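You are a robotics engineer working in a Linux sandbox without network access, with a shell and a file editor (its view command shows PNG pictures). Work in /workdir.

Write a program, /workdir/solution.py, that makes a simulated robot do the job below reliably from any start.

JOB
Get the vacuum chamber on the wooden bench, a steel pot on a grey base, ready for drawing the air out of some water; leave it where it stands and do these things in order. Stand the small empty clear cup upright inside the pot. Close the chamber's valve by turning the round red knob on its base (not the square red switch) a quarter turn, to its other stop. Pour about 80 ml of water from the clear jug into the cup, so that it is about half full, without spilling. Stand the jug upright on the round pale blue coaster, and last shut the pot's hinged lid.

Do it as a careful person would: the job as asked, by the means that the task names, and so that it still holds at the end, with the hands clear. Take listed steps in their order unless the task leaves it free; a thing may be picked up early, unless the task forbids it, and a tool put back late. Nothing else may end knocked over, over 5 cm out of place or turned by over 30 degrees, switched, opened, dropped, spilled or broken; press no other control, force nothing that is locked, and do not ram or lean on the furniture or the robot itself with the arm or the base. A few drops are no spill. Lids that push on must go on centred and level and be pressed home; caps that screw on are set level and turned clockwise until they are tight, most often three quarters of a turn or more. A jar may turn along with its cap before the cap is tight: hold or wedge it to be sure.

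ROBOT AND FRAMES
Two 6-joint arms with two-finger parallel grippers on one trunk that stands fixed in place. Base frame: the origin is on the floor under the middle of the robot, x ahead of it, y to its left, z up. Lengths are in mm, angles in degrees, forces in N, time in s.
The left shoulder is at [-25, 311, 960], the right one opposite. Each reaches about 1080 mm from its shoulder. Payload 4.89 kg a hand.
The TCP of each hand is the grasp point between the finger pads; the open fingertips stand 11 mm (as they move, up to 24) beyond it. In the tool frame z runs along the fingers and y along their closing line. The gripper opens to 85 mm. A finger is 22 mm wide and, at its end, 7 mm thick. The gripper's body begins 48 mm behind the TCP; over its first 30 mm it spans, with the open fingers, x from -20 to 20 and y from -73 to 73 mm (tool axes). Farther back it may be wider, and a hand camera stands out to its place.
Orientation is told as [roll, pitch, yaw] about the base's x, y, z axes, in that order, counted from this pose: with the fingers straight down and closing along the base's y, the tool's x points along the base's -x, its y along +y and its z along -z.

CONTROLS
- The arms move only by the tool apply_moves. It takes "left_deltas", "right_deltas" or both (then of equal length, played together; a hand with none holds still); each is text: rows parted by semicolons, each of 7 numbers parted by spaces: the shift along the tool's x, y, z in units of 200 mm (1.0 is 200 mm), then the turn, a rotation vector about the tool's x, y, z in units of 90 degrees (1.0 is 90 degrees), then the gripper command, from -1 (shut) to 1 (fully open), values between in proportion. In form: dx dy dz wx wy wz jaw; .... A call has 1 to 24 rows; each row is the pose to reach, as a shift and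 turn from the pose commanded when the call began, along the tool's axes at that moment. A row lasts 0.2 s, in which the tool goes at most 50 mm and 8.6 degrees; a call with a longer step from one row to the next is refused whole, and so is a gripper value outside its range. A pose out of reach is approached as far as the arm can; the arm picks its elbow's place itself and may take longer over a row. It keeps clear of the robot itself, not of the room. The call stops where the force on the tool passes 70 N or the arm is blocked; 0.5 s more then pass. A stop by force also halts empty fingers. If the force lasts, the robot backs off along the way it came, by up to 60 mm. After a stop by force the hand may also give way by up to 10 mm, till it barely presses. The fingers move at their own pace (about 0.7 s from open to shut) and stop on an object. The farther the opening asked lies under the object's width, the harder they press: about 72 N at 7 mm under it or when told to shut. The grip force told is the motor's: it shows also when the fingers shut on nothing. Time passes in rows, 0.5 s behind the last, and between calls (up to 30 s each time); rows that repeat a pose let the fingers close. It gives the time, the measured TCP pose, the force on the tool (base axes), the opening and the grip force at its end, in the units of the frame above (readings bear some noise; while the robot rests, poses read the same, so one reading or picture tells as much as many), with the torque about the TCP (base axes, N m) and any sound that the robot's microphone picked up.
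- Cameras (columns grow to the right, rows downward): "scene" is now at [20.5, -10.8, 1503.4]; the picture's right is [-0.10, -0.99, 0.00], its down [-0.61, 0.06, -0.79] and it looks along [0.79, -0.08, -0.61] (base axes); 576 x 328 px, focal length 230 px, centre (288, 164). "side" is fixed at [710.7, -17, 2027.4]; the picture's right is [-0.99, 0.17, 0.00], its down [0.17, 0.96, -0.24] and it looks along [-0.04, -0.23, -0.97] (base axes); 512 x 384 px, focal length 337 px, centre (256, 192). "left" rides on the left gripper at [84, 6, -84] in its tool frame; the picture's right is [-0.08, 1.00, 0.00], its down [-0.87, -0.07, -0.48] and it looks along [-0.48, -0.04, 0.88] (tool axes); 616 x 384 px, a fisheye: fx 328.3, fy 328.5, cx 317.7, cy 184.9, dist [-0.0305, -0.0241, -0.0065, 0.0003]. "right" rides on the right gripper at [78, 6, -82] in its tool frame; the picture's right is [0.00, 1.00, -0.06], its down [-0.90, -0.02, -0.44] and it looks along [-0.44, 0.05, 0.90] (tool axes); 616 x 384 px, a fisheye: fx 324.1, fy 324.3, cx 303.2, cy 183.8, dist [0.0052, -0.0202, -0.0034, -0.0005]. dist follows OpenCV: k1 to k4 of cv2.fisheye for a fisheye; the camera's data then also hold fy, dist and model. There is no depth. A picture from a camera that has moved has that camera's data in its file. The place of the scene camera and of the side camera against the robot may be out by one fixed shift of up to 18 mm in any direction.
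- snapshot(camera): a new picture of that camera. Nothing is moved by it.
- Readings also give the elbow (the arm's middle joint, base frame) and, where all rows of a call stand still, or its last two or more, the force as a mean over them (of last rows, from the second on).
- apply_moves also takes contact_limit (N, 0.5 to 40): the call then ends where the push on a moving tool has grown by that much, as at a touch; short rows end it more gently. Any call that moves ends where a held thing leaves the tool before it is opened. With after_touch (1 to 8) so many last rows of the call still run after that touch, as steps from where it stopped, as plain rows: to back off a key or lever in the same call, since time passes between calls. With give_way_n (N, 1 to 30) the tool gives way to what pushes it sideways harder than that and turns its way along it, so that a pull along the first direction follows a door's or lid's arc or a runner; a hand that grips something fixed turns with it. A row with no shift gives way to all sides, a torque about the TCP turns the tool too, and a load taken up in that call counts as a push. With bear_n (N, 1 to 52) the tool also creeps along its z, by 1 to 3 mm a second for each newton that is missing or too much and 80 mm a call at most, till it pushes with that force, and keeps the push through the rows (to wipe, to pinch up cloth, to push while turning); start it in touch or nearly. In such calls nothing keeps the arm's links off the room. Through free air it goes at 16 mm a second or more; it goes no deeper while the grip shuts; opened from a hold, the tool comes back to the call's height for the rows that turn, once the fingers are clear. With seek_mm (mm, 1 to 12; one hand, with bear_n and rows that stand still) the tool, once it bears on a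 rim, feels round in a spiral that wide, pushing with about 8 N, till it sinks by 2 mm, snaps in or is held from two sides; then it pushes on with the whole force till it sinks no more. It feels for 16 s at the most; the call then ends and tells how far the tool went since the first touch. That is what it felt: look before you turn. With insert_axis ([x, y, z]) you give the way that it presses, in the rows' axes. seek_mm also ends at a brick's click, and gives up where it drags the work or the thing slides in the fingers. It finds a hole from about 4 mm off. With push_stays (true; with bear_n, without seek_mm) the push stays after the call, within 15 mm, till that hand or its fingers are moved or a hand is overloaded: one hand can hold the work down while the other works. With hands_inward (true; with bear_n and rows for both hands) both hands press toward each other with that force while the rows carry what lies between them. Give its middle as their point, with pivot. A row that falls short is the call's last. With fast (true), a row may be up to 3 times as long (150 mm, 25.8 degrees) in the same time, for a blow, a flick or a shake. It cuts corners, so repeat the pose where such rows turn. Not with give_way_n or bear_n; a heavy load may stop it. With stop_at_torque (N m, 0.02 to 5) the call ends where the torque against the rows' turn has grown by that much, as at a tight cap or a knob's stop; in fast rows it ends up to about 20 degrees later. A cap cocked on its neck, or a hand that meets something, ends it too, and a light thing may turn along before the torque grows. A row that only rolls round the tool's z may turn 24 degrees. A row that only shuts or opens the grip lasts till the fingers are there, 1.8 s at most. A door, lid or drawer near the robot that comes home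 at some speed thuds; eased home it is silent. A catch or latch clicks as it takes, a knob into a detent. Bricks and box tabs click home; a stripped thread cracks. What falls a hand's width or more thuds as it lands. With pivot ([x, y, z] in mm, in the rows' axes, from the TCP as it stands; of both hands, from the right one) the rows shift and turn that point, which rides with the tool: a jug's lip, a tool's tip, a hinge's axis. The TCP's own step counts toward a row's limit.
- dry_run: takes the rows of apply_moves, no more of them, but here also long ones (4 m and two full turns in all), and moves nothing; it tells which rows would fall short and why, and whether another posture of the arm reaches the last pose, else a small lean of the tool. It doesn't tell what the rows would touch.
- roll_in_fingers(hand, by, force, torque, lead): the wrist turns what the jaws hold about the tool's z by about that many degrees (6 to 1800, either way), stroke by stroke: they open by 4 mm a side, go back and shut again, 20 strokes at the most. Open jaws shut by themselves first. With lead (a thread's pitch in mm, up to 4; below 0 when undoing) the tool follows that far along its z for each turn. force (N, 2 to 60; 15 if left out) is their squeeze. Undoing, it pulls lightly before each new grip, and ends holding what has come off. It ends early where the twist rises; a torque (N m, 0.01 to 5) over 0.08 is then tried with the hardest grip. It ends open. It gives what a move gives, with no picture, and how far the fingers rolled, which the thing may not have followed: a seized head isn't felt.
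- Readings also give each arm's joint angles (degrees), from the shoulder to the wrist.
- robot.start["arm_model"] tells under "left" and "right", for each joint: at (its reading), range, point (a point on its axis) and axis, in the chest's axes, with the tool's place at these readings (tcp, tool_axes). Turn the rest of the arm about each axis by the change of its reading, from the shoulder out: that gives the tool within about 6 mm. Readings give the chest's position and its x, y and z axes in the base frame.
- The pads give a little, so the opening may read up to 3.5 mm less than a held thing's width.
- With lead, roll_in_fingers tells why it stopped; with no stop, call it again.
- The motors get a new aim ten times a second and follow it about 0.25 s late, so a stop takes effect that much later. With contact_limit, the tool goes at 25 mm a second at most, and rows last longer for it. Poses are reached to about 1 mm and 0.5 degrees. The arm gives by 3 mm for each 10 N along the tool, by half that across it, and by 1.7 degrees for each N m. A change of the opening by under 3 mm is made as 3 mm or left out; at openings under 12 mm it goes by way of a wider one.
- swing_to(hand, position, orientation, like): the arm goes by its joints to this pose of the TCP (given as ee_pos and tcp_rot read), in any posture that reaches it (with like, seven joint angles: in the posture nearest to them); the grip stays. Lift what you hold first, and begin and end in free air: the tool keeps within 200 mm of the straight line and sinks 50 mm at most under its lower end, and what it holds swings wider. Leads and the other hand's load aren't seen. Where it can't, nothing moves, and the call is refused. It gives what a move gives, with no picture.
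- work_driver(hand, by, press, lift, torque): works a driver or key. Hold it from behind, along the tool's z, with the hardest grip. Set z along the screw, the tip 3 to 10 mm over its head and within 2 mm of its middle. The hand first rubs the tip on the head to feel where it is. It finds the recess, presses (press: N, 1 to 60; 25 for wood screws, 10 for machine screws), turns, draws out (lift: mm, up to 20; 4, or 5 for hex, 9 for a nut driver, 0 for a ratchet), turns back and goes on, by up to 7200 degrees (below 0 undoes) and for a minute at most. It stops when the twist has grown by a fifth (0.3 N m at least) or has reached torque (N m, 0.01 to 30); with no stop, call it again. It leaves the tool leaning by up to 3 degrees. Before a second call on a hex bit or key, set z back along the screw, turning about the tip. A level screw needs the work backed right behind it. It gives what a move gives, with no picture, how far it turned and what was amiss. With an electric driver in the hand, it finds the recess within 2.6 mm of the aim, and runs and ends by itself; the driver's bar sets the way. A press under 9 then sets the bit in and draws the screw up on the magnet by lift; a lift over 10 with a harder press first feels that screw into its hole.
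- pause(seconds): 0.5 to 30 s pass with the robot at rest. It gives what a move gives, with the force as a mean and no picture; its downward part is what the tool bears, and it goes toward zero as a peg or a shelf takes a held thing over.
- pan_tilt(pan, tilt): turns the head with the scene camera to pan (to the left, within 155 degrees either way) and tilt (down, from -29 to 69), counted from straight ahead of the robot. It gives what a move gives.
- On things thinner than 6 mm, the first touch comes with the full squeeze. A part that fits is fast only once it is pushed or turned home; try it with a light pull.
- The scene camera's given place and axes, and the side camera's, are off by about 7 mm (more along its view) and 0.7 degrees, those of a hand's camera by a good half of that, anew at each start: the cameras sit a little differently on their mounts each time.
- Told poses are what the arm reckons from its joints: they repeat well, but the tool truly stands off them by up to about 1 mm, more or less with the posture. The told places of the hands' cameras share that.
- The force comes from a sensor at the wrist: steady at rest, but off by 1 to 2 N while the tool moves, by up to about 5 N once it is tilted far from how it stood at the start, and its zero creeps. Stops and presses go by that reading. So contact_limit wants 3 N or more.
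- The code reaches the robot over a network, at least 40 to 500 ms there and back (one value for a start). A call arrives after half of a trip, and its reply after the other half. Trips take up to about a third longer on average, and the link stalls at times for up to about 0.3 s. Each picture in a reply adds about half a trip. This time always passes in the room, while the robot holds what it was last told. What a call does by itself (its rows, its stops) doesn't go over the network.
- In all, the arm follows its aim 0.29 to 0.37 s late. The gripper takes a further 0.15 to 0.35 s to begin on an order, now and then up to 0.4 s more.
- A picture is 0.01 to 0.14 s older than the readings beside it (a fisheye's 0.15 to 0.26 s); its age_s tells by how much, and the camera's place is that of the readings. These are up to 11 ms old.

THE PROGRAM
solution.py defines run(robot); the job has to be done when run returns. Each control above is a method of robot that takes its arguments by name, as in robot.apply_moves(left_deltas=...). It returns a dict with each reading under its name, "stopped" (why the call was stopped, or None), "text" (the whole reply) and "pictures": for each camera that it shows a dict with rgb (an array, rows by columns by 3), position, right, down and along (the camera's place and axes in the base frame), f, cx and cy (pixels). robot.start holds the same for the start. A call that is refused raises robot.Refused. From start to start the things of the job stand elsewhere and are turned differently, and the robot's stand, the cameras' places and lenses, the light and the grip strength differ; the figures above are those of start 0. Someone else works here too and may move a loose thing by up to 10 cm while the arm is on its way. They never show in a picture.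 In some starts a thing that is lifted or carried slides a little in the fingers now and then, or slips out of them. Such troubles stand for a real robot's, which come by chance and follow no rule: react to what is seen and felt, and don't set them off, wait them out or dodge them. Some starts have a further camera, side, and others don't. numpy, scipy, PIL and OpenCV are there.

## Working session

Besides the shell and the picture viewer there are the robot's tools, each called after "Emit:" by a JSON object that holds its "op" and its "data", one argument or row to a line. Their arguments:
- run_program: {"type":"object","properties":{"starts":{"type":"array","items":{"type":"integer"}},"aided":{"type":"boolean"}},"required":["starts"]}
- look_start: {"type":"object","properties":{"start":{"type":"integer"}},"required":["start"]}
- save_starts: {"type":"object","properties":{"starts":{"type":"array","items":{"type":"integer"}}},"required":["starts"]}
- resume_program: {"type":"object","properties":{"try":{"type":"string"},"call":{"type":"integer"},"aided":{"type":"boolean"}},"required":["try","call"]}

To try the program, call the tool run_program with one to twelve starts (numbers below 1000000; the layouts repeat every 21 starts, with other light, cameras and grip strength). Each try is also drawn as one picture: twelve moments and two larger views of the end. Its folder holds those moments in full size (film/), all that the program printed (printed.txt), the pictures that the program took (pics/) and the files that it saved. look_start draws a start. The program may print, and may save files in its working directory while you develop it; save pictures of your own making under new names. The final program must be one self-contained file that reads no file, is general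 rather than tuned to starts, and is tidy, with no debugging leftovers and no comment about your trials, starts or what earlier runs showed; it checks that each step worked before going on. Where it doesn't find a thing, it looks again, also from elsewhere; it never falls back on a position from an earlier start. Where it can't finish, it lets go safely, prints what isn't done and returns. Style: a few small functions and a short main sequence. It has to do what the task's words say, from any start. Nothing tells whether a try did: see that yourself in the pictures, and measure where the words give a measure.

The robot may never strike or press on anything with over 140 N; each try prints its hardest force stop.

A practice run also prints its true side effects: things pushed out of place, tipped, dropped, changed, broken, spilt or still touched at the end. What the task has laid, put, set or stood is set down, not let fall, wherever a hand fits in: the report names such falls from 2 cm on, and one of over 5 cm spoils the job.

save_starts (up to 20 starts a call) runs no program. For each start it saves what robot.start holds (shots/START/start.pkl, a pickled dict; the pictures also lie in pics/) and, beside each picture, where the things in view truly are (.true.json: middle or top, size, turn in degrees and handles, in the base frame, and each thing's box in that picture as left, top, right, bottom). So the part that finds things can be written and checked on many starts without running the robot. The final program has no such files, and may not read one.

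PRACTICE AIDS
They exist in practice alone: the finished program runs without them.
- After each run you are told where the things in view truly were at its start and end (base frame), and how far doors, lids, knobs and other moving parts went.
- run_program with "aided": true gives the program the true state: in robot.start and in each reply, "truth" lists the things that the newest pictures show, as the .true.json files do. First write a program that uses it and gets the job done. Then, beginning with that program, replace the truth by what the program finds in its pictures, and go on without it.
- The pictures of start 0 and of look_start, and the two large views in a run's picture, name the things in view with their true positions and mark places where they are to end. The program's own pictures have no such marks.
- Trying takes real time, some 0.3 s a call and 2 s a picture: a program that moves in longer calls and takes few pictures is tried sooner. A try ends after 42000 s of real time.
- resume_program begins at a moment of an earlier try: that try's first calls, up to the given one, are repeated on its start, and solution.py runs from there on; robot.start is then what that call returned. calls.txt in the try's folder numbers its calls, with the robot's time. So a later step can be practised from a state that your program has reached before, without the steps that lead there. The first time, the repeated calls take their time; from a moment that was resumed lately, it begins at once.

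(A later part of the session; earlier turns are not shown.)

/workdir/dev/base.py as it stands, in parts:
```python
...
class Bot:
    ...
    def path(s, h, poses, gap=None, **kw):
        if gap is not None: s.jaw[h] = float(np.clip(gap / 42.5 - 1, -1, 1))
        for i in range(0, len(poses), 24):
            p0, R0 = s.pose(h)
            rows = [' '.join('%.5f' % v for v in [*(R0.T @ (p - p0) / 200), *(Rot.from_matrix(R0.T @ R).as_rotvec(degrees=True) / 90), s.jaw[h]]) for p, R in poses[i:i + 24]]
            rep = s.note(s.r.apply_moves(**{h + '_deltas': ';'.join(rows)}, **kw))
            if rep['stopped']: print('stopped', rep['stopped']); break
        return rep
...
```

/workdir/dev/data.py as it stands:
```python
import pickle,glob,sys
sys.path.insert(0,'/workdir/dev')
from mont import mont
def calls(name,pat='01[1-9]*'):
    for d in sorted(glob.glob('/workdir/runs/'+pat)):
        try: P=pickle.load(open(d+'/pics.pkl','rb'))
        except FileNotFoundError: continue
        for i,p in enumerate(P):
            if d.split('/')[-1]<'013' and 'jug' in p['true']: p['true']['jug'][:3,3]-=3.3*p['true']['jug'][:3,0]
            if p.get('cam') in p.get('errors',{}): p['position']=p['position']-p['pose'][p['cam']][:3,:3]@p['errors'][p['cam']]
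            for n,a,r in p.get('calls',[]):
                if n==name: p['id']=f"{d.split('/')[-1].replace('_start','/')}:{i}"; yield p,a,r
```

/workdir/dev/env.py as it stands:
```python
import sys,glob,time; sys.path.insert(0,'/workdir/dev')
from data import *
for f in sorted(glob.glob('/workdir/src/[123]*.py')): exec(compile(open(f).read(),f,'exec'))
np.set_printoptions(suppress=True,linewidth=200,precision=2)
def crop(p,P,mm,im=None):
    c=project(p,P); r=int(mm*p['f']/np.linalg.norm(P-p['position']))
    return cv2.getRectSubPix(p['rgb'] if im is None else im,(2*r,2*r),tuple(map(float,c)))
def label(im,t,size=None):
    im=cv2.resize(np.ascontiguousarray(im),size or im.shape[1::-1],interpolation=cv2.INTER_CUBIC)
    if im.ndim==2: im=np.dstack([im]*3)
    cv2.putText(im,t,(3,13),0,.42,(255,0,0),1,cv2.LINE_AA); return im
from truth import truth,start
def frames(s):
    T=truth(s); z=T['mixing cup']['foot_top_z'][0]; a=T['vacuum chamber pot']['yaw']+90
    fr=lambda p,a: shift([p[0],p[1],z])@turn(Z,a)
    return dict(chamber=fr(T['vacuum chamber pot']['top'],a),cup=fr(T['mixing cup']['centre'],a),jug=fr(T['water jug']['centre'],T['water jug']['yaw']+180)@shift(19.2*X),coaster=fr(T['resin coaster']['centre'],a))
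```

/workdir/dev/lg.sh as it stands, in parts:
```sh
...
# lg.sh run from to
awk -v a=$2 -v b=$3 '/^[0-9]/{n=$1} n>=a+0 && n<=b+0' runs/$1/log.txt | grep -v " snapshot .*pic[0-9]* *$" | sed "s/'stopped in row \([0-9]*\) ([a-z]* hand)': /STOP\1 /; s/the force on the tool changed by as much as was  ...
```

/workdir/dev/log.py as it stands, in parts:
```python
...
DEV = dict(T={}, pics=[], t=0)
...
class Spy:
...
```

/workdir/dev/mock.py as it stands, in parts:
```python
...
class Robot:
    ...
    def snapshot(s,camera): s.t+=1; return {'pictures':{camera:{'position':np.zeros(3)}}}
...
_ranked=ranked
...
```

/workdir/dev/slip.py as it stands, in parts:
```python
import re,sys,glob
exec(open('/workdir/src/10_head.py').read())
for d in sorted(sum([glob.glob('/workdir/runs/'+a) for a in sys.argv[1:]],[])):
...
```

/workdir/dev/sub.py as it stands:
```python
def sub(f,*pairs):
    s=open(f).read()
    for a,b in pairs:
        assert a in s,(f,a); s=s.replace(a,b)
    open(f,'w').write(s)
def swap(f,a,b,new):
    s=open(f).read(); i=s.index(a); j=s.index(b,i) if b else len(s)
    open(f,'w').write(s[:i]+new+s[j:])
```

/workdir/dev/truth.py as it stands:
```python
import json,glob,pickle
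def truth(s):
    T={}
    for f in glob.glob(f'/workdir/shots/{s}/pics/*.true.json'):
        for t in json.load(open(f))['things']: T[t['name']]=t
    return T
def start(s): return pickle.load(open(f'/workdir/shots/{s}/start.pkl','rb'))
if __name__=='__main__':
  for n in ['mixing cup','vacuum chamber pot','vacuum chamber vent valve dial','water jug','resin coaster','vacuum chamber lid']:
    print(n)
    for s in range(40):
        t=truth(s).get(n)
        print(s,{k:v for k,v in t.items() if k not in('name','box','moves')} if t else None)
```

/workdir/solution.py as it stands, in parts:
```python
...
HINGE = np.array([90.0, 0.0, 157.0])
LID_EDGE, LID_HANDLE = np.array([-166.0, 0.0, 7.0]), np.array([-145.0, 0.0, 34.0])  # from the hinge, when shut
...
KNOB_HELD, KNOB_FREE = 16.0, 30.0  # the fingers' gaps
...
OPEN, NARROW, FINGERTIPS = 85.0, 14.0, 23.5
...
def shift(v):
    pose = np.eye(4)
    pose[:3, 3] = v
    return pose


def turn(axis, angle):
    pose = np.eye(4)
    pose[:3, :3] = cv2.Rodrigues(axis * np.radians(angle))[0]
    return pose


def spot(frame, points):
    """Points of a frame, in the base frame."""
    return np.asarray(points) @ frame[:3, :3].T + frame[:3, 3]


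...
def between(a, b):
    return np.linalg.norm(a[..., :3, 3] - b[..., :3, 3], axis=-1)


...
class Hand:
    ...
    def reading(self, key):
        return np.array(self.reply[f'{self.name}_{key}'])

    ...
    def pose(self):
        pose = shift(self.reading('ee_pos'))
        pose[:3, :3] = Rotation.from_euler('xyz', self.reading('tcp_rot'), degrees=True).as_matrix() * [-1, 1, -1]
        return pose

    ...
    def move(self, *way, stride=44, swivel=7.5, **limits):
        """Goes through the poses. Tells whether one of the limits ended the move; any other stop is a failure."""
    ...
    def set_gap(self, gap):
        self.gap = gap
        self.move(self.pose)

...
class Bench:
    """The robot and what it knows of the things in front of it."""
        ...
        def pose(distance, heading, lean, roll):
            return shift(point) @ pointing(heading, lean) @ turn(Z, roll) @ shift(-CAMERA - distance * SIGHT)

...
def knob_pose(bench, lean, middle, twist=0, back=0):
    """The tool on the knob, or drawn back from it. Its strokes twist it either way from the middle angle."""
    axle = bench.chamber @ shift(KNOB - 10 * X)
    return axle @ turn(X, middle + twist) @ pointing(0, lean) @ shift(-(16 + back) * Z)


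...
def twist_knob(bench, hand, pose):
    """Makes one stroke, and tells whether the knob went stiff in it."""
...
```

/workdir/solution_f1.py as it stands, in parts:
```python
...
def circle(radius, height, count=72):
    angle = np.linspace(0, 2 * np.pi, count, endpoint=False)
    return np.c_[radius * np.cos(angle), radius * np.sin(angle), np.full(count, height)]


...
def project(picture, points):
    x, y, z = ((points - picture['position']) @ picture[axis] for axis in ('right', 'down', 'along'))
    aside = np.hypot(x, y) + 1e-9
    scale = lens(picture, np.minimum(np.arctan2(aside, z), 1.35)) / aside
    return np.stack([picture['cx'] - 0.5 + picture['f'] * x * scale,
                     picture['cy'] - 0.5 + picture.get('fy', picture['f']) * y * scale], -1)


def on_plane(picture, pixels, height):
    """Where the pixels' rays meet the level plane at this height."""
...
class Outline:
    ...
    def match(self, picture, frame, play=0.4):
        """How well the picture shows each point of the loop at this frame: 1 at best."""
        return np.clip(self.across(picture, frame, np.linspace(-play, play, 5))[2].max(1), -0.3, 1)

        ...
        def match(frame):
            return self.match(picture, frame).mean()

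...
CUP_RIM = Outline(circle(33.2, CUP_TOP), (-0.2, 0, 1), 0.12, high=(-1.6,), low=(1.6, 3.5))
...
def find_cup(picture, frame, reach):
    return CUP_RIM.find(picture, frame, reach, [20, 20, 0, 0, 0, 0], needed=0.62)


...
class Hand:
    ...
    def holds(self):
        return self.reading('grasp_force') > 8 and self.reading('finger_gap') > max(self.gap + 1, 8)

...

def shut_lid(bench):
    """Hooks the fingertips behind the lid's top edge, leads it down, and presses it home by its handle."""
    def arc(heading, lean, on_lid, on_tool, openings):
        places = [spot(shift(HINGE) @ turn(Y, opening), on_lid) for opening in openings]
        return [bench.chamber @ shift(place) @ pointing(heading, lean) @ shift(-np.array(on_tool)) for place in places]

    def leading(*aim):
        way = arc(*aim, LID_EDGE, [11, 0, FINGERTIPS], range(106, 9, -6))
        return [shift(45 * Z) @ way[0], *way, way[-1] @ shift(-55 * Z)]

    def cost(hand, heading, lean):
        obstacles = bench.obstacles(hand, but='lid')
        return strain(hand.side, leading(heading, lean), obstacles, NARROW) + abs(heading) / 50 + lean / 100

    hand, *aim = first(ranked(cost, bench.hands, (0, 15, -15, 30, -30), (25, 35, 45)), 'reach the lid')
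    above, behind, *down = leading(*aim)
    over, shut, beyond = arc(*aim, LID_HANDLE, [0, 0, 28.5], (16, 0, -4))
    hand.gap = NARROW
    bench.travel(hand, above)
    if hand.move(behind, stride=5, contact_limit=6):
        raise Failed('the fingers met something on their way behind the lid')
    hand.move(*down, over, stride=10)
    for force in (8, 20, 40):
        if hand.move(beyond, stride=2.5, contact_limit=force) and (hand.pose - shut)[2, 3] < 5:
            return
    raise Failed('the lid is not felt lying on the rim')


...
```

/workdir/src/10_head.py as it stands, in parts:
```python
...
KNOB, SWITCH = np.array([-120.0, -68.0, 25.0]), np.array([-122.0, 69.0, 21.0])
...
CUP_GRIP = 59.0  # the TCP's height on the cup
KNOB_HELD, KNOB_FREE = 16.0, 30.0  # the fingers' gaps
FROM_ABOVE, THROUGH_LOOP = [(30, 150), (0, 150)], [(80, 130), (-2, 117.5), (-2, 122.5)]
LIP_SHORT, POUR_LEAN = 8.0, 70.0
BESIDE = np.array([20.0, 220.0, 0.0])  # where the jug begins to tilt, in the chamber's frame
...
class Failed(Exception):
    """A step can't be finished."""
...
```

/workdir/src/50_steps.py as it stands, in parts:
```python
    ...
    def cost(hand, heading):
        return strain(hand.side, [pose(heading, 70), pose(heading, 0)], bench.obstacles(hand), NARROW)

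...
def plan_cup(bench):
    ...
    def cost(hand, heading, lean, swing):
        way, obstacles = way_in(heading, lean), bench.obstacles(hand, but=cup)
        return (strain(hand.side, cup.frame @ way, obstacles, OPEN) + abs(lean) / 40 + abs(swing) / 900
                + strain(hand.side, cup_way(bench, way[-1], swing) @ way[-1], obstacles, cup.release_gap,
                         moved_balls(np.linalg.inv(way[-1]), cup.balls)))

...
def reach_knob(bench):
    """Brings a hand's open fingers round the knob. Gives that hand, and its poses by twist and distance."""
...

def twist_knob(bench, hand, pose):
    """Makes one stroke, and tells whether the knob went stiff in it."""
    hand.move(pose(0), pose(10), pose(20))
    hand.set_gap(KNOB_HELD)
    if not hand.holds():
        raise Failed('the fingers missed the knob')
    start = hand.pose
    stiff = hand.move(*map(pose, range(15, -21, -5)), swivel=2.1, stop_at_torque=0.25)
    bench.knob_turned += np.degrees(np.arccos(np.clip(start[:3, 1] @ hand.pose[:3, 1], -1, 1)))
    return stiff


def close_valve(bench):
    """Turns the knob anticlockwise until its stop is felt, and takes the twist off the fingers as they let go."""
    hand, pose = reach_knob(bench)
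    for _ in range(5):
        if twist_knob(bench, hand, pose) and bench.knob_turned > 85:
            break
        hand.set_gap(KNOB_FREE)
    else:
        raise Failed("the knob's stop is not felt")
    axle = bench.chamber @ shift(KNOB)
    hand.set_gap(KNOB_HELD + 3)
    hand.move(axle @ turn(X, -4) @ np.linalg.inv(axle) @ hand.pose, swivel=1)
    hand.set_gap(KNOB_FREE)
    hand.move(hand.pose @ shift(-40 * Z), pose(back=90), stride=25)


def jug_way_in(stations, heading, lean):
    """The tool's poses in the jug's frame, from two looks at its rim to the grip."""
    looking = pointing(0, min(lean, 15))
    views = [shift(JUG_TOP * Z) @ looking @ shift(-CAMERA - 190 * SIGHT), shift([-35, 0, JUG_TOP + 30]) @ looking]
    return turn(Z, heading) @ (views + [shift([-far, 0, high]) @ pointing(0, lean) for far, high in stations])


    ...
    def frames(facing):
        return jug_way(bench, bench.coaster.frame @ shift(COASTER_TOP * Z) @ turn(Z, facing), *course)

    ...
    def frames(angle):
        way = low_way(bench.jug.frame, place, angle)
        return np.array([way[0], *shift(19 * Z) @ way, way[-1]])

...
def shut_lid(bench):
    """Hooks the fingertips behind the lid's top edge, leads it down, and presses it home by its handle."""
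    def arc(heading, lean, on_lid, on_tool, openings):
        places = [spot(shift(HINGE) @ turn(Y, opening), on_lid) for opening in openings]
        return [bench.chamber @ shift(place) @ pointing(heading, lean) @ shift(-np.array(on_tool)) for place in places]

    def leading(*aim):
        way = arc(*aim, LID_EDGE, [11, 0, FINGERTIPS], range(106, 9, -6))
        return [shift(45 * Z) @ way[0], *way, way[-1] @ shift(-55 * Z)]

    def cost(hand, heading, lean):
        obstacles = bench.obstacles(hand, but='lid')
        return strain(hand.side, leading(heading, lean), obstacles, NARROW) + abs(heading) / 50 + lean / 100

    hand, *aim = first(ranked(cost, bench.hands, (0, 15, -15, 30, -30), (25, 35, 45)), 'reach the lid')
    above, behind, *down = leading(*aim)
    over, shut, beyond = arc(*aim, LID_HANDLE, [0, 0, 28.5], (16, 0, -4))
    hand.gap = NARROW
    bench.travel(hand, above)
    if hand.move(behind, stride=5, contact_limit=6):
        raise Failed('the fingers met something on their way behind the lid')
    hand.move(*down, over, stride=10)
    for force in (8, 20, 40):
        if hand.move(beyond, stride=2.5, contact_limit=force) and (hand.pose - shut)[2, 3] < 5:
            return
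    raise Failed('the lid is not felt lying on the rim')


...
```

```bash
cd /workdir && for r in runs/02[235]*; do echo $r; grep -h "shut_lid.*contact_limit': \(8\|20\|40\)" $r/log.txt | sed "s/shut_lid//; s/'contact_limit': //; s/: 'the force on the tool changed[^}]*//; s/ gap [^ ]*//" | cut -c1-150; done | head -90
```

```text
runs/022_start14
198 t=534.9 (7s)  l {8} [312.5, -0.6, 1025.9] [-0.1, -25.0, 1.3] F[-1.2, -0.6, 0.4]   lid=4.4
199 t=537.4 (6s)  l {8} [307.4, -1.0, 1013.5] [-0.1, -25.3, 1.9] F[-2.6, -0.9, 1.2] {'stopped in row 9 (left hand)'}  lid=-0.0
runs/022_start19
133 t=381.2 (9s)  r {8} [724.8, -23.0, 1027.1] [0.2, -44.9, 2.7] F[-2.7, 2.2, 5.8]   lid=0.3
134 t=382.6 (4s)  r {8} [724.4, -23.1, 1026.3] [-0.2, -45.4, 3.3] F[-2.3, 1.7, 4.7] {'stopped in row 4 (right hand)'}  lid=-0.0
135 t=384.7 (5s)  r {20} [723.0, -22.9, 1025.0] [0.0, -45.6, 3.5] F[-3.7, 2.1, 4.0] {'stopped in row 7 (right hand)'} 
136 t=387.2 (7s)  r {40} [716.4, -23.1, 1017.6] [0.7, -45.7, 2.4] F[-5.3, 2.0, 26.8]  
144 t=415.2 (5s)  r {8} [725.1, -23.3, 1027.2] [0.2, -45.2, 2.9] F[-3.3, 1.8, 3.9]  
145 t=417.0 (5s)  r {8} [721.0, -22.4, 1022.9] [0.3, -45.0, 2.8] F[-5.8, 1.9, 4.6] {'stopped in row 6 (right hand)'} 
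146 t=419.2 (6s)  r {20} [718.1, -23.6, 1020.3] [0.6, -45.5, 2.5] F[-10.5, 0.9, 6.6] {'stopped in row 8 (right hand)'} 
147 t=421.4 (6s)  r {40} [718.2, -23.1, 1020.1] [-0.3, -46.0, 3.3] F[-6.6, 2.6, 31.9]  
runs/022_start20
136 t=362.4 (7s)  r {8} [479.3, 17.6, 1037.9] [0.2, -24.6, -0.9] F[0.9, -0.4, 0.0]   lid=5.7
137 t=365.0 (8s)  r {8} [472.4, 18.4, 1022.1] [0.1, -25.7, -1.4] F[0.2, -0.2, 0.1] {'heard': 'thud', 'stopped in row 10 (right hand)'}  lid=-0.0
runs/022_start35
181 t=501.1 (6s)  r {8} [309.8, 0.8, 1026.0] [0.2, -24.8, 1.4] F[-1.5, -0.2, 5.1]   lid=5.6
182 t=503.7 (6s)  r {8} [305.2, 0.1, 1011.6] [0.5, -25.3, 1.6] F[-2.0, 1.5, 2.3] {'stopped in row 9 (right hand)'}  lid=-0.0
runs/022_start36
154 t=422.1 (7s)  l {8} [454.7, 385.3, 1039.0] [0.1, -25.2, 39.4] F[-2.3, -1.2, 0.5]   lid=5.1
155 t=424.4 (6s)  l {8} [451.6, 382.7, 1026.0] [0.1, -24.7, 39.5] F[-0.9, 0.1, 0.2] {'stopped in row 9 (left hand)'}  lid=-0.0
runs/022_start38
151 t=422.7 (7s)  r {8} [322.9, 28.5, 1020.5] [0.3, -24.7, 1.3] F[1.5, 0.7, 0.8]   lid=4.0
152 t=425.0 (6s)  r {8} [318.5, 28.5, 1009.9] [0.1, -25.6, 1.9] F[0.1, -0.1, 1.6] {'heard': 'thud', 'stopped in row 8 (right hand)'}  lid=-0.0
runs/022_start39
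134 t=417.9 (7s)  l {8} [696.2, 60.8, 1034.9] [0.0, -34.9, -2.0] F[-0.7, 0.9, 1.1]   lid=4.9
135 t=420.7 (7s)  l {8} [690.0, 60.9, 1020.7] [0.0, -35.5, -1.9] F[-0.8, 0.6, 0.5] {'stopped in row 10 (left hand)'}  lid=-0.0
runs/022_start48
158 t=510.7 (7s)  l {8} [681.4, 371.1, 1029.2] [0.0, -24.7, 51.2] F[-0.5, -2.5, 3.2]   lid=4.7
159 t=513.3 (6s)  l {8} [679.4, 367.5, 1017.2] [0.2, -25.3, 51.0] F[-2.0, -3.2, 2.9] {'heard': 'thud', 'stopped in row 8 (left hand)'}  lid=-0.0
runs/023_start19
153 t=425.6 (6s)  r {8} [723.1, -22.1, 1029.6] [-0.1, -45.0, 2.1] F[-5.6, 2.0, 6.2]   lid=2.5
154 t=427.4 (5s)  r {8} [720.1, -22.6, 1021.7] [-0.2, -44.7, 2.7] F[-7.9, 0.6, 4.4] {'heard': 'thud', 'stopped in row 6 (right hand)'}  lid=-0.0
155 t=429.7 (5s)  r {20} [718.0, -22.2, 1019.3] [0.7, -45.6, 1.6] F[-8.7, 0.3, 5.3] {'stopped in row 7 (right hand)'} 
runs/023_start20
148 t=388.2 (8s)  l {8} [480.2, 17.6, 1033.4] [0.2, -24.7, -0.1] F[1.0, 0.9, -0.5]   lid=3.4
149 t=390.3 (6s)  l {8} [477.0, 16.6, 1024.5] [-0.3, -25.4, -0.4] F[0.8, 1.3, -0.9] {'stopped in row 7 (left hand)'}  lid=-0.0
150 t=392.2 (5s)  l {20} [476.3, 17.6, 1023.7] [0.2, -25.4, -0.4] F[-0.7, 1.8, 0.9] {'stopped in row 7 (left hand)'} 
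runs/023_start43
144 t=459.1 (7s)  r {8} [681.8, -194.0, 1039.6] [0.2, -24.8, 0.8] F[-4.4, -0.6, 6.0]   lid=5.0
145 t=461.7 (6s)  r {8} [677.6, -193.9, 1026.6] [0.1, -25.6, 1.1] F[-2.0, -0.1, 0.8] {'heard': 'thud', 'stopped in row 8 (right hand)'}  lid=-0.0
runs/023_start47
runs/023_start50
168 t=474.4 (7s)  r {8} [367.6, 10.5, 1022.1] [-0.1, -25.0, 6.1] F[0.0, 0.2, 0.1]   lid=3.4
169 t=476.7 (6s)  r {8} [363.3, 9.9, 1013.0] [0.1, -25.3, 6.0] F[-0.3, 0.6, 0.3] {'heard': 'thud', 'stopped in row 8 (right hand)'}  lid=-0.0
runs/023_start53
174 t=470.8 (5s)  l {8} [778.7, 77.2, 1039.7] [0.5, -45.0, 39.4] F[-2.2, -3.7, -2.3] {'stopped in row 9 (left hand)'}  lid=9.7
175 t=474.9 (10s)  l {20} [772.7, 72.0, 1014.9] [-0.1, -45.1, 40.3] F[-5.6, -4.8, -1.1] {'stopped in row 16 (left hand)'}  lid=-0.0
runs/023_start54
154 t=430.0 (6s)  l {8} [760.4, 104.0, 1016.0] [0.0, -35.1, 42.5] F[1.4, -0.2, 1.3]   lid=2.9
155 t=432.2 (6s)  l {8} [757.6, 101.2, 1007.7] [0.1, -35.1, 43.1] F[-0.6, -1.1, 1.5] {'stopped in row 8 (left hand)'}  lid=-0.0
156 t=434.4 (5s)  l {20} [757.7, 100.7, 1007.3] [0.1, -35.1, 42.8] F[-1.1, -1.2, 1.3] {'stopped in row 7 (left hand)'} 
157 t=436.6 (5s)  l {40} [756.4, 100.6, 1005.8] [-0.3, -35.9, 43.2] F[0.5, 2.8, 25.4]  
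164 t=461.8 (5s)  l {8} [760.3, 104.5, 1015.5] [0.1, -34.8, 42.6] F[1.3, 0.3, 0.3]  
165 t=463.9 (5s)  l {8} [758.4, 101.0, 1007.7] [0.0, -35.2, 43.1] F[0.0, -1.0, 0.8] {'stopped in row 7 (left hand)'} 
166 t=466.1 (5s)  l {20} [757.0, 100.0, 1006.6] [-0.3, -35.5, 43.0] F[-1.9, -3.2, 2.0] {'stopped in row 7 (left hand)'} 
runs/023_start58
138 t=375.2 (7s)  l {8} [534.9, 60.4, 1028.9] [0.2, -24.8, 1.3] F[-1.9, 1.0, 4.1]   lid=4.4
139 t=377.4 (5s)  l {8} [531.3, 61.0, 1017.9] [-0.2, -25.1, 1.4] F[-4.8, 0.0, 2.3] {'heard': 'thud', 'stopped in row 8 (left hand)'}  lid=-0.0
runs/025_start45
162 t=429.9 (5s)  l {8} [457.2, 51.2, 1022.3] [0.1, -25.0, 1.6] F[-1.3, 0.6, 3.3]   lid=4.8
163 t=432.1 (5s)  l {8} [453.7, 51.2, 1010.2] [-0.4, -25.1, 1.4] F[-1.3, 0.3, 3.2] {'stopped in row 8 (left hand)'}  lid=-0.0
runs/025_start47
165 t=424.3 (6s)  r {8} [452.1, -66.8, 1039.3] [0.1, -24.8, -6.0] F[-0.1, -0.6, 0.4]   lid=4.4
166 t=426.6 (5s)  r {8} [447.5, -65.9, 1027.8] [-0.4, -25.0, -5.3] F[-0.8, -0.3, 1.8] {'stopped in row 8 (right hand)'}  lid=-0.0
runs/025_start56
211 t=568.6 (5s)  r {8} [310.4, 0.3, 1025.5] [0.1, -24.8, 1.2] F[-3.3, -0.5, 0.8]   lid=4.9
212 t=570.9 (5s)  r {8} [308.7, 0.6, 1014.1] [0.3, -25.6, 1.0] F[0.2, 0.5, -0.3] {'heard': 'thud', 'stopped in row 8 (right hand)'}  lid=-0.0
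runs/025_start59
168 t=499.3 (5s)  l {8} [322.1, 28.7, 1021.8] [-0.1, -24.8, 1.3] F[-2.7, -1.0, 3.1]   lid=5.4
169 t=502.1 (5s)  l {8} [317.9, 28.1, 1008.2] [0.0, -25.2, 1.3] F[-3.7, -1.9, 1.3] {'stopped in row 8 (left hand)'}  lid=-0.0
```

```bash
cd /workdir && cat > dev/x4.py <<'EOF'

def run(robot):
    s = Spy(robot); DEV['spy'] = s
    b = Bench(s); 
    s.snapshot(camera='scene')
    b.chamber = shift([526, 71.5, 791]) @ turn(Z, 2)
    h = min(b.hands, key=lambda h: between(h.pose, b.chamber)); h.gap = NARROW
    R = np.linalg.inv(b.chamber) @ h.pose; R[:3, 3] = 0
    over, shut, beyond = [b.chamber @ shift(spot(shift(HINGE) @ turn(Y, o), LID_HANDLE)) @ R @ shift(-28.5 * Z) for o in (16, 0, -4)]
    print(h.name, h.pose[:3, 3], over[:3, 3].round(1), shut[:3, 3].round(1))
    for force in (8, 20, 40, 6, 6):
        r = h.move(beyond, stride=2.5, contact_limit=force); print(force, r, (h.pose - shut)[:3, 3].round(1), h.reading('force'), h.reply['time'], h.reply['stopped'], h.reply.get('heard'))
        s.snapshot(camera=h.name); print(DEV['T']['vacuum chamber lid']['now'])
EOF
cat src/*.py dev/log.py dev/x4.py > solution.py
```

```text
(no output)
```

Emit:
{"op": "resume_program", "data": {
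  "try": "026_start1018",
  "call": 162,
  "aided": true
}}

```text
start 1018: the program ran to its end; ended at 476 s after 11 calls; force stops 0; side effects: degas lid is still touched; picture: runs/028_start1018/film.png
truly, at the start (base frame, mm): mixing cup middle [559.0, -291.0, 826.0], turned -114.0 degrees; vacuum chamber pot top [526.0, 71.0, 847.0], turned -88.0 degrees; vacuum chamber vent valve dial middle [409.0, -1.0, 816.0], turned to 90.0 degrees (shut 0.0, open 90.0); water jug middle [462.0, 406.0, 875.0], turned -79.0 degrees; resin coaster middle [476.0, 250.0, 795.0], turned -86.0 degrees; vacuum chamber lid middle [625.0, 75.0, 1040.0], turned to 95.0 degrees (shut 0.0, open 95.0)
truly, at the end (base frame, mm): mixing cup middle [526.0, 71.0, 882.0], turned -114.0 degrees; vacuum chamber pot top [526.0, 72.0, 847.0], turned -88.0 degrees; vacuum chamber vent valve dial middle [408.0, 0.0, 816.0], turned to 0.0 degrees (shut 0.0, open 90.0); water jug middle [456.0, 247.0, 883.0], turned -177.0 degrees; resin coaster middle [476.0, 250.0, 795.0], turned -86.0 degrees; vacuum chamber lid middle [524.0, 72.0, 949.0], turned to -0.0 degrees (shut 0.0, open 95.0); vacuum chamber middle [518.0, 72.0, 869.0], turned -88.0 degrees; vacuum chamber gauge needle middle [409.0, 75.0, 812.0], turned to -0.0 degrees (shut 0.0, open 245.0); vacuum chamber pump switch middle [403.0, 138.0, 812.0], turned to -0.0 degrees (shut 0.0, open 44.0); vacuum chamber cord middle [684.0, -59.0, 812.0]; circuit board middle [690.0, -43.0, 807.0], turned -88.0 degrees; silicone solder mat middle [690.0, -43.0, 798.0], turned -88.0 degrees; vacuum chamber plug middle [621.0, -132.0, 806.0], turned -153.0 degrees; switch tray middle [694.0, 210.0, 801.0],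 turned -67.0 degrees; keyboard switch middle [666.0, 275.0, 803.0], turned -60.0 degrees; printed case middle [620.0, -220.0, 801.0], turned -53.0 degrees
truly, parts that move: vacuum chamber vent valve dial turns from 0 (shut) to 90 (open) degrees: 90 at the start, -0 to 90 on the way, 0 at the end; vacuum chamber lid turns from 0 (shut) to 95 (open) degrees: 95 at the start, -0 to 95 on the way, -0 at the end; vacuum chamber pump switch turns from 0 (shut) to 44 (open) degrees: -0 at the start, -0 to -0 on the way, -0 at the end; switch opener lever turns from 60 (shut) to 0 (open) degrees: 60 at the start, 60 to 60 on the way, 60 at the end; test keyboard control key slides from 0 (shut) to 4 (open) mm: -0 at the start, -0 to -0 on the way, -0 at the end; test keyboard system key slides from 0 (shut) to 4 (open) mm: -0 at the start, -0 to -0 on the way, -0 at the end; test keyboard shift key slides from 0 (shut) to 4 (open) mm: -0 at the start, -0 to -0 on the way, -0 at the end; test keyboard alt key slides from 0 (shut) to 4 (open) mm: -0 at the start, -0 to -0 on the way, -0 at the end
right [ 470.9   70.3 1044.9] [ 474.4   69.8 1046.7] [ 459.4   69.3 1008. ]
8 True [ 8.6  0.7 28. ] [-0.6  1.   1.5] 466.3 stopped in row 7 (right hand): the force on the tool changed by as much as was asked; the commanded pose now lies on the row's line, as far along as the tool got None
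11.2
20 False [-1.7  0.8 -1.1] [-1.3  0.9 19.2] 470.5 None None
-0.0
40 False [-1.8  0.6 -1.3] [-0.2  2.  36.1] 472.4 None None
-0.0
6 True [-1.8  1.1 -0.9] [-2.2  0.2  3.2] 473.9 stopped in row 4 (right hand): the force on the tool changed by as much as was asked; the commanded pose now lies on the row's line, as far along as the tool got None
-0.0
6 True [-1.6  1.  -0.7] [-1.   0.3  2.4] 475.5 stopped in row 3 (right hand): the force on the tool changed by as much as was asked; the commanded pose now lies on the row's line, as far along as the tool got None
-0.0
```

```bash
cd /workdir && cat > dev/x4.py <<'EOF'

def run(robot):
    s = Spy(robot); DEV['spy'] = s
    b = Bench(s)
    s.snapshot(camera='scene')
    C = b.chamber = shift([513, -72, 809]) @ turn(Z, -5.4)
    h = min(b.hands, key=lambda h: between(h.pose, b.chamber)); h.gap = KNOB_FREE
    aim = min(product((15, 20, 25, 30, 35, 40, 50), (0, 10, -10)), key=lambda a: np.abs(knob_pose(b, *a) - h.pose)[:3, :3].sum())
    b.chamber = shift((h.pose - knob_pose(b, *aim))[:3, 3]) @ C; print(h.name, aim, (b.chamber - C)[:3, 3])
    pose = partial(knob_pose, b, *aim)
    def say(*a): print(*a, h.reply['time'], h.reading('tcp_rot'), h.reading('force'), h.reading('wrist_torque'), h.reading('finger_gap'), h.reading('grasp_force'), (h.reply['stopped'] or '')[:18], DEV['T']['vacuum chamber vent valve dial']['now'])
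    for _ in range(6):
        r = twist_knob(b, h, pose); say(r, round(b.knob_turned))
        h.set_gap(KNOB_FREE); say('  open')
EOF
cat src/*.py dev/log.py dev/x4.py > solution.py
```

```text
(no output)
```

Emit:
{"op": "resume_program", "data": {
  "try": "026_start1013",
  "call": 51,
  "aided": true
}}

```text
start 1013: the program ran to its end; ended at 203 s after 25 calls; force stops 0; side effects: none; picture: runs/029_start1013/film.png
truly, at the start (base frame, mm): mixing cup middle [441.0, -304.0, 845.0], turned -2.0 degrees; vacuum chamber pot top [513.0, -72.0, 865.0], turned -95.0 degrees; vacuum chamber vent valve dial middle [387.0, -129.0, 834.0], turned to 90.0 degrees (shut 0.0, open 90.0); water jug middle [502.0, 135.0, 893.0], turned 123.0 degrees; resin coaster middle [440.0, 316.0, 813.0], turned 99.0 degrees; vacuum chamber lid middle [611.0, -81.0, 1058.0], turned to 95.0 degrees (shut 0.0, open 95.0)
truly, at the end (base frame, mm): mixing cup middle [512.0, -72.0, 901.0], turned -2.0 degrees; vacuum chamber pot top [513.0, -72.0, 865.0], turned -95.0 degrees; vacuum chamber vent valve dial middle [387.0, -129.0, 834.0], turned to 0.9 degrees (shut 0.0, open 90.0); water jug middle [502.0, 135.0, 893.0], turned 123.0 degrees; resin coaster middle [440.0, 316.0, 813.0], turned 99.0 degrees; vacuum chamber lid middle [611.0, -81.0, 1058.0], turned to 95.0 degrees (shut 0.0, open 95.0); vacuum chamber pump switch middle [398.0, 9.0, 830.0], turned to -0.0 degrees (shut 0.0, open 44.0); vacuum chamber middle [505.0, -71.0, 887.0], turned -95.0 degrees; vacuum chamber plug middle [557.0, -261.0, 825.0], turned -179.0 degrees; vacuum chamber cord middle [638.0, -226.0, 833.0]; hot-swap switch middle [659.0, -116.0, 818.0],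 turned -95.0 degrees; circuit board middle [675.0, -209.0, 825.0], turned -91.0 degrees; silicone solder mat middle [675.0, -209.0, 816.0], turned -91.0 degrees; keyboard switch middle [675.0, -39.0, 822.0], turned -102.0 degrees; keyboard switch middle [678.0, -2.0, 822.0], turned -97.0 degrees; keyboard switch middle [681.0, 33.0, 822.0], turned -103.0 degrees
truly, parts that move: vacuum chamber vent valve dial turns from 0 (shut) to 90 (open) degrees: 90 at the start, 0.8 to 90 on the way, 0.9 at the end; vacuum chamber lid turns from 0 (shut) to 95 (open) degrees: 95 at the start, 95 to 95 on the way, 95 at the end; vacuum chamber pump switch turns from 0 (shut) to 44 (open) degrees: -0 at the start, -0 to -0 on the way, -0 at the end; switch opener lever turns from 60 (shut) to 0 (open) degrees: 60 at the start, 60 to 60 on the way, 60 at the end; test keyboard control key slides from 0 (shut) to 4 (open) mm: -0 at the start, -0 to -0 on the way, -0 at the end; test keyboard system key slides from 0 (shut) to 4 (open) mm: -0 at the start, -0 to -0 on the way, -0 at the end; test keyboard shift key slides from 0 (shut) to 4 (open) mm: -0 at the start, -0 to -0 on the way, -0 at the end; test keyboard alt key slides from 0 (shut) to 4 (open) mm: -0 at the start, -0 to -0 on the way, -0 at the end
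left (25, 0) [-0.54569662  0.22778259  0.19907541]
True 14 158.4 [  6.1 -24.8  -8.2] [ 0.6 -0.3  0.3] [-0.17  0.1  -0.03] 21.6 19.3 stopped in row 9 ( 75.5
  open 160.0 [  6.1 -24.8  -8.2] [1.4 1.1 0.5] [-0.1   0.18 -0.02] 30.4 0.1  75.5
True 41 168.3 [ -7.1 -24.8  -2.5] [ 0.1 -0.4  0.6] [-0.03  0.26  0.01] 21.6 19.3 stopped in row 14  49.6
  open 169.9 [ -6.5 -24.7  -2.7] [0.4 0.  0.8] [0.06 0.11 0.02] 30.4 0.0  49.9
True 56 176.9 [  5.  -24.9  -7.6] [0.9 1.  0.5] [-0.18  0.13 -0.04] 21.2 20.0 stopped in row 8 ( 34.4
  open 178.9 [  5.  -24.9  -7.6] [1.  0.9 0.7] [-0.05  0.16 -0.02] 29.9 0.1  34.4
True 76 187.2 [  0.2 -24.9  -5.5] [0.5 0.2 0.5] [-0.18  0.14 -0.04] 21.9 20.1 stopped in row 11  14.6
  open 188.7 [  0.6 -24.9  -5.7] [0.7 0.8 0.5] [-0.05  0.11 -0.01] 30.4 0.1  14.8
True 92 194.5 [  4.8 -24.8  -7.4] [0.3 0.9 0.6] [-0.2   0.13 -0.06] 21.2 20.2 stopped in row 10  1.3
  open 196.5 [  4.9 -24.8  -7.4] [0.7 1.  0.3] [-0.09  0.1  -0.03] 29.9 0.0  1.3
True 96 201.5 [ 17.6 -24.1 -12.9] [0.2 1.8 0.5] [-0.32  0.1  -0.04] 21.6 19.3 stopped in row 3 ( 0.8
  open 203.1 [ 17.7 -24.1 -13. ] [0.7 2.1 0.1] [-0.18  0.07 -0.05] 29.9 0.0  0.9
```

```bash
cd /workdir && cat > dev/e1.py <<'EOF'
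from sub import *
swap('/workdir/src/50_steps.py','def twist_knob(','def jug_way_in(','''def twist_knob(bench, hand, pose):
    """Makes one stroke, and tells whether the knob went stiff early in it."""
    hand.move(pose(0), pose(10), pose(20))
    hand.set_gap(KNOB_HELD)
    if hand.reading('grasp_force') < 26:
        hand.set_gap(KNOB_HELD - 3.5)
    if not hand.holds():
        raise Failed('the fingers missed the knob')
    start = hand.pose
    stiff = hand.move(*map(pose, range(15, -21, -5)), swivel=2.1, stop_at_torque=0.25)
    turned = np.degrees(np.arccos(np.clip(start[:3, 1] @ hand.pose[:3, 1], -1, 1)))
    bench.knob_turned += turned
    return stiff and turned < 20


def close_valve(bench):
    """Turns the knob anticlockwise until its stop is felt, and rests it against the stop with a lighter grip."""
    hand, pose = reach_knob(bench)
    for _ in range(10):
        if twist_knob(bench, hand, pose) and bench.knob_turned > KNOB_TRAVEL:
            break
        hand.set_gap(KNOB_FREE)
    else:
        raise Failed("the knob's stop is not felt")
    axle = bench.chamber @ shift(KNOB)
    hand.set_gap(hand.gap + 3)
    hand.move(axle @ turn(X, -5) @ np.linalg.inv(axle) @ hand.pose, swivel=1)
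    hand.set_gap(KNOB_FREE)
    hand.move(hand.pose @ shift(-40 * Z), pose(back=90), stride=25)


''')
sub('/workdir/src/10_head.py',("# the fingers' gaps\n","# the fingers' gaps\nKNOB_TRAVEL = 96.0  # a quarter turn, and what the pads give\n"))
sub('/workdir/src/50_steps.py',("(16, 0, -4))","(16, 0, -9))"),("hand.move(beyond, stride=2.5","hand.move(shut, beyond, stride=2.5"))
EOF
cd dev && python3 e1.py && cat > y2.py <<'EOF'
import mock; from mock import *
import mock as M
for s in (6,11,12,15,0,17):
    M.W=W=frames(s); M.LOG=[]; out=[]
    for d in [(0,0,0),(4,0,0),(0,-4,0),(0,0,3),(0,0,-3),(40,-40,0),(70,-70,0)]:
        b=Bench(Robot(s)); b.chamber=shift([0,0,d[2]])@W['chamber']; b.cup.frame=shift(d)@W['cup']; b.jug.frame=W['jug']
        got=[]
        def rk(cost,*ch):
            r=M._ranked(cost,*ch); got.append((len(r),[(o[0].name[0],*o[1:],round(cost(*o),1).item()) for o in r[:2]])); return r
        M.ranked=rk
        try: plan_cup(b)
        except Failed: pass
        print(s,W['cup'][:2,3],d,got[0])
EOF
python3 y2.py; tail -n +66 o3.txt | grep -v "All done" | cut -c1-250; wc -l o3.txt
```

```text
6 [908. 124.] (0, 0, 0) (131, [('l', -60, 12, 90, 1.4), ('l', -90, 12, 45, 1.4)])
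6 [908. 124.] (4, 0, 0) (118, [('l', -75, 12, 45, 1.4), ('l', -60, 12, 45, 1.5)])
6 [908. 124.] (0, -4, 0) (119, [('l', -45, 12, 0, 1.4), ('l', -75, 12, 45, 1.4)])
6 [908. 124.] (0, 0, 3) (122, [('l', -45, 12, 0, 1.4), ('l', -60, 12, 90, 1.4)])
6 [908. 124.] (0, 0, -3) (132, [('l', -75, 12, 45, 1.4), ('l', -45, 12, 0, 1.4)])
6 [908. 124.] (40, -40, 0) (51, [('l', -75, 22, 45, 1.7), ('l', -60, 22, 45, 1.7)])
6 [908. 124.] (70, -70, 0) (16, [('l', -75, 32, 45, 2.0), ('l', -60, 32, 45, 2.1)])
11 [1010. -236.] (0, 0, 0) (13, [('r', -15, 32, 0, 1.8), ('r', -30, 32, 0, 1.8)])
11 [1010. -236.] (4, 0, 0) (12, [('r', -15, 32, 0, 1.9), ('r', -30, 32, 0, 1.8)])
11 [1010. -236.] (0, -4, 0) (13, [('r', -30, 32, 0, 1.8), ('r', -15, 32, 0, 1.8)])
11 [1010. -236.] (0, 0, 3) (12, [('r', -15, 32, 0, 1.8), ('r', -30, 32, 45, 1.9)])
11 [1010. -236.] (0, 0, -3) (14, [('r', -15, 32, 0, 1.8), ('r', -30, 32, 45, 1.9)])
11 [1010. -236.] (40, -40, 0) (3, [('r', -30, 32, 0, 2.4), ('r', -30, 32, 45, 2.4)])
11 [1010. -236.] (70, -70, 0) (0, [])
12 [972. -44.] (0, 0, 0) (10, [('r', -15, 32, 0, 1.9), ('r', -15, 32, 45, 2.0)])
12 [972. -44.] (4, 0, 0) (10, [('r', -15, 32, 0, 2.0), ('r', -30, 32, 0, 2.0)])
12 [972. -44.] (0, -4, 0) (10, [('r', -15, 32, 0, 1.9), ('r', -30, 32, 0, 1.9)])
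12 [972. -44.] (0, 0, 3) (10, [('r', -15, 32, 0, 1.9), ('r', -15, 32, 45, 2.0)])
12 [972. -44.] (0, 0, -3) (11, [('r', -15, 32, 0, 1.9), ('r', -30, 32, 45, 2.0)])
12 [972. -44.] (40, -40, 0) (0, [])
12 [972. -44.] (70, -70, 0) (0, [])
15 [694. 196.] (0, 0, 0) (357, [('l', 30, 12, 0, 1.2), ('l', 45, 12, 0, 1.2)])
15 [694. 196.] (4, 0, 0) (356, [('l', 30, 12, 0, 1.2), ('l', 60, 12, 0, 1.3)])
15 [694. 196.] (0, -4, 0) (359, [('l', 30, 12, 0, 1.2), ('l', 45, 12, 0, 1.2)])
15 [694. 196.] (0, 0, 3) (357, [('l', 45, 12, 0, 1.2), ('l', 30, 12, 0, 1.2)])
15 [694. 196.] (0, 0, -3) (357, [('l', 45, 12, 0, 1.2), ('l', -15, 12, 0, 1.3)])
15 [694. 196.] (40, -40, 0) (369, [('l', 60, 0, 0, 1.0), ('l', 45, 0, 0, 0.9)])
15 [694. 196.] (70, -70, 0) (377, [('l', -45, 0, 0, 0.9), ('l', 0, 0, 45, 1.0)])
0 [ 718. -675.] (0, 0, 0) (435, [('r', -45, 0, 0, 0.9), ('r', 45, 0, 0, 0.9)])
0 [ 718. -675.] (4, 0, 0) (435, [('r', -45, 0, 0, 0.9), ('r', 45, 0, 0, 0.9)])
0 [ 718. -675.] (0, -4, 0) (435, [('r', 60, 0, 0, 0.9), ('r', -45, 0, 0, 0.9)])
0 [ 718. -675.] (0, 0, 3) (435, [('r', -60, 0, 0, 0.9), ('r', -90, 0, 45, 1.0)])
0 [ 718. -675.] (0, 0, -3) (437, [('r', -45, 0, 0, 0.9), ('r', 45, 0, 0, 0.9)])
0 [ 718. -675.] (40, -40, 0) (423, [('r', 45, 0, 0, 0.9), ('r', 60, 0, 0, 0.9)])
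0 [ 718. -675.] (70, -70, 0) (388, [('r', -45, 0, 0, 0.9), ('r', 0, 0, 45, 1.0)])
17 [ 296. -387.] (0, 0, 0) (301, [('l', 45, 0, 0, 1.3), ('l', -90, 12, 45, 1.3)])
17 [ 296. -387.] (4, 0, 0) (328, [('l', 45, 0, 0, 1.3), ('l', 60, 0, 0, 1.3)])
17 [ 296. -387.] (0, -4, 0) (309, [('l', 45, 0, 0, 1.3), ('l', -90, 12, 45, 1.3)])
17 [ 296. -387.] (0, 0, 3) (305, [('l', 45, 0, 0, 1.3), ('l', -90, 12, 45, 1.3)])
17 [ 296. -387.] (0, 0, -3) (294, [('l', 45, 0, 0, 1.2), ('l', -90, 0, 45, 1.3)])
17 [ 296. -387.] (40, -40, 0) (344, [('l', -60, 12, 45, 1.5), ('l', -45, 12, 0, 1.5)])
17 [ 296. -387.] (70, -70, 0) (346, [('l', -90, 22, 45, 1.6), ('l', -75, 22, 45, 1.6)])
135 t 98 cpu 8 (55, '10 look') pot@[782. 197.]/51 cup[1076.  -17.] jug[471. 379.]/-130 no plan_cup<<lambda> stand_cup: no way to bring the cup into the pot Not done: stand cup, close valve, pour water, stand jug, shut lid
138 t 103 cpu 8 (46, '6 look') pot@[842. 156.]/50 cup[1092. -213.] jug[475. 471.]/-115 no plan_cup<<lambda> stand_cup: no way to bring the cup into the pot Not done: stand cup, close valve, pour water, stand jug, shut lid
141 t 106 cpu 8 (42, '6 look') pot@[850.  89.]/38 cup[1111. -277.] jug[659. 366.]/129 no plan_cup<<lambda> stand_cup: no way to bring the cup into the pot Not done: stand cup, close valve, pour water, stand jug, shut lid
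150 t 95 cpu 7 (61, '9 look') pot@[771. 453.]/49 cup[1059.  232.] jug[465. 643.]/35 no views<measure_chamber no plan_cup<<lambda> stand_cup: no way to bring the cup into the pot Not done: stand cup, close valve, pour water, stand jug, shut lid
155 t 98 cpu 8 (49, '9 look') pot@[759. 402.]/54 cup[1151.  170.] jug[448. 533.]/105 no plan_cup<<lambda> stand_cup: no way to bring the cup into the pot Not done: stand cup, close valve, pour water, stand jug, shut lid
102 o3.txt
```

```bash
cd /workdir/dev && ls ../runs/026_start1014/pics/*.png | xargs -n1 basename | tr '\n' ' '; cat > rp.py <<'EOF'
import json,glob,os,numpy as np
from PIL import Image
def pics(run):
    out={}
    for f in sorted(glob.glob(f'/workdir/runs/{run}/pics/*.png')):
        p=json.load(open(f[:-3]+'json')); p={k:np.array(v) if isinstance(v,list) else v for k,v in p.items()}; p['rgb']=np.array(Image.open(f).convert('RGB')); out[os.path.basename(f)[:-4]]=p
    return out
EOF
cat > c10.py <<'EOF'
from env import *
from rp import pics
from PIL import Image
P=pics('026_start1014'); W=frames(6); T=[]
for n in list(P)[11:23]:
    p=P[n]; im=p['rgb'].copy(); c=on_plane(p,np.array([p['cx'],p['cy']-30.]),W['cup'][2,3]+70)
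    f=find_cup(p,shift([c[0],c[1],W['cup'][2,3]]),250)
    for F,col in ((W['cup'],(0,255,0)),(f,(255,0,255))):
        if F is not None: [cv2.circle(im,tuple(map(int,q)),1,col,-1) for q in project(p,spot(F,CUP_RIM.points))[::4]]
    print(n,c.round(),None if f is None else (f[:3,3].round(),CUP_RIM.match(p,f).mean().round(2))); T.append(label(im,n,(462,288)))
Image.fromarray(np.vstack([np.hstack(T[i:i+3]) for i in range(0,12,3)])).save('pics/w.png')
EOF
python3 c10.py
```

```text
000_left.png 000_right.png 000_scene.png 000_side.png 001_scene.png 005_left.png 007_left.png 010_left.png 015_right.png 019_right.png 023_right.png 035_left.png 038_left.png 041_left.png 044_left.png 046_left.png 051_left.png 058_left.png 061_left.png 063_left.png 066_left.png 070_left.png 072_left.png 086_left.png 092_right.png 115_left.png 117_left.png 120_left.png 122_left.png 126_left.png 128_left.png 145_left.png 147_left.png 150_left.png 152_left.png 154_left.png 168_left.png 175_left.png 182_left.png 188_left.png 195_left.png 210_left.png 212_left.png 214_left.png 035_left [465. 562. 869.] None
038_left [466. 563. 869.] None
041_left [981. 173. 869.] None
044_left [883. 247. 869.] (array([909., 120., 799.]), np.float64(0.62))
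046_left [1137.   47.  869.] None
051_left [1204.  289.  869.] None
058_left [699. 400. 869.] None
061_left [973. 166. 869.] None
063_left [866. 237. 869.] (array([906., 120., 799.]), np.float64(0.68))
066_left [913. 101. 869.] (array([906., 121., 799.]), np.float64(0.93))
070_left [873. 143. 869.] (array([904., 127., 799.]), np.float64(0.95))
072_left [857. 152. 869.] (array([905., 126., 799.]), np.float64(0.98))
```

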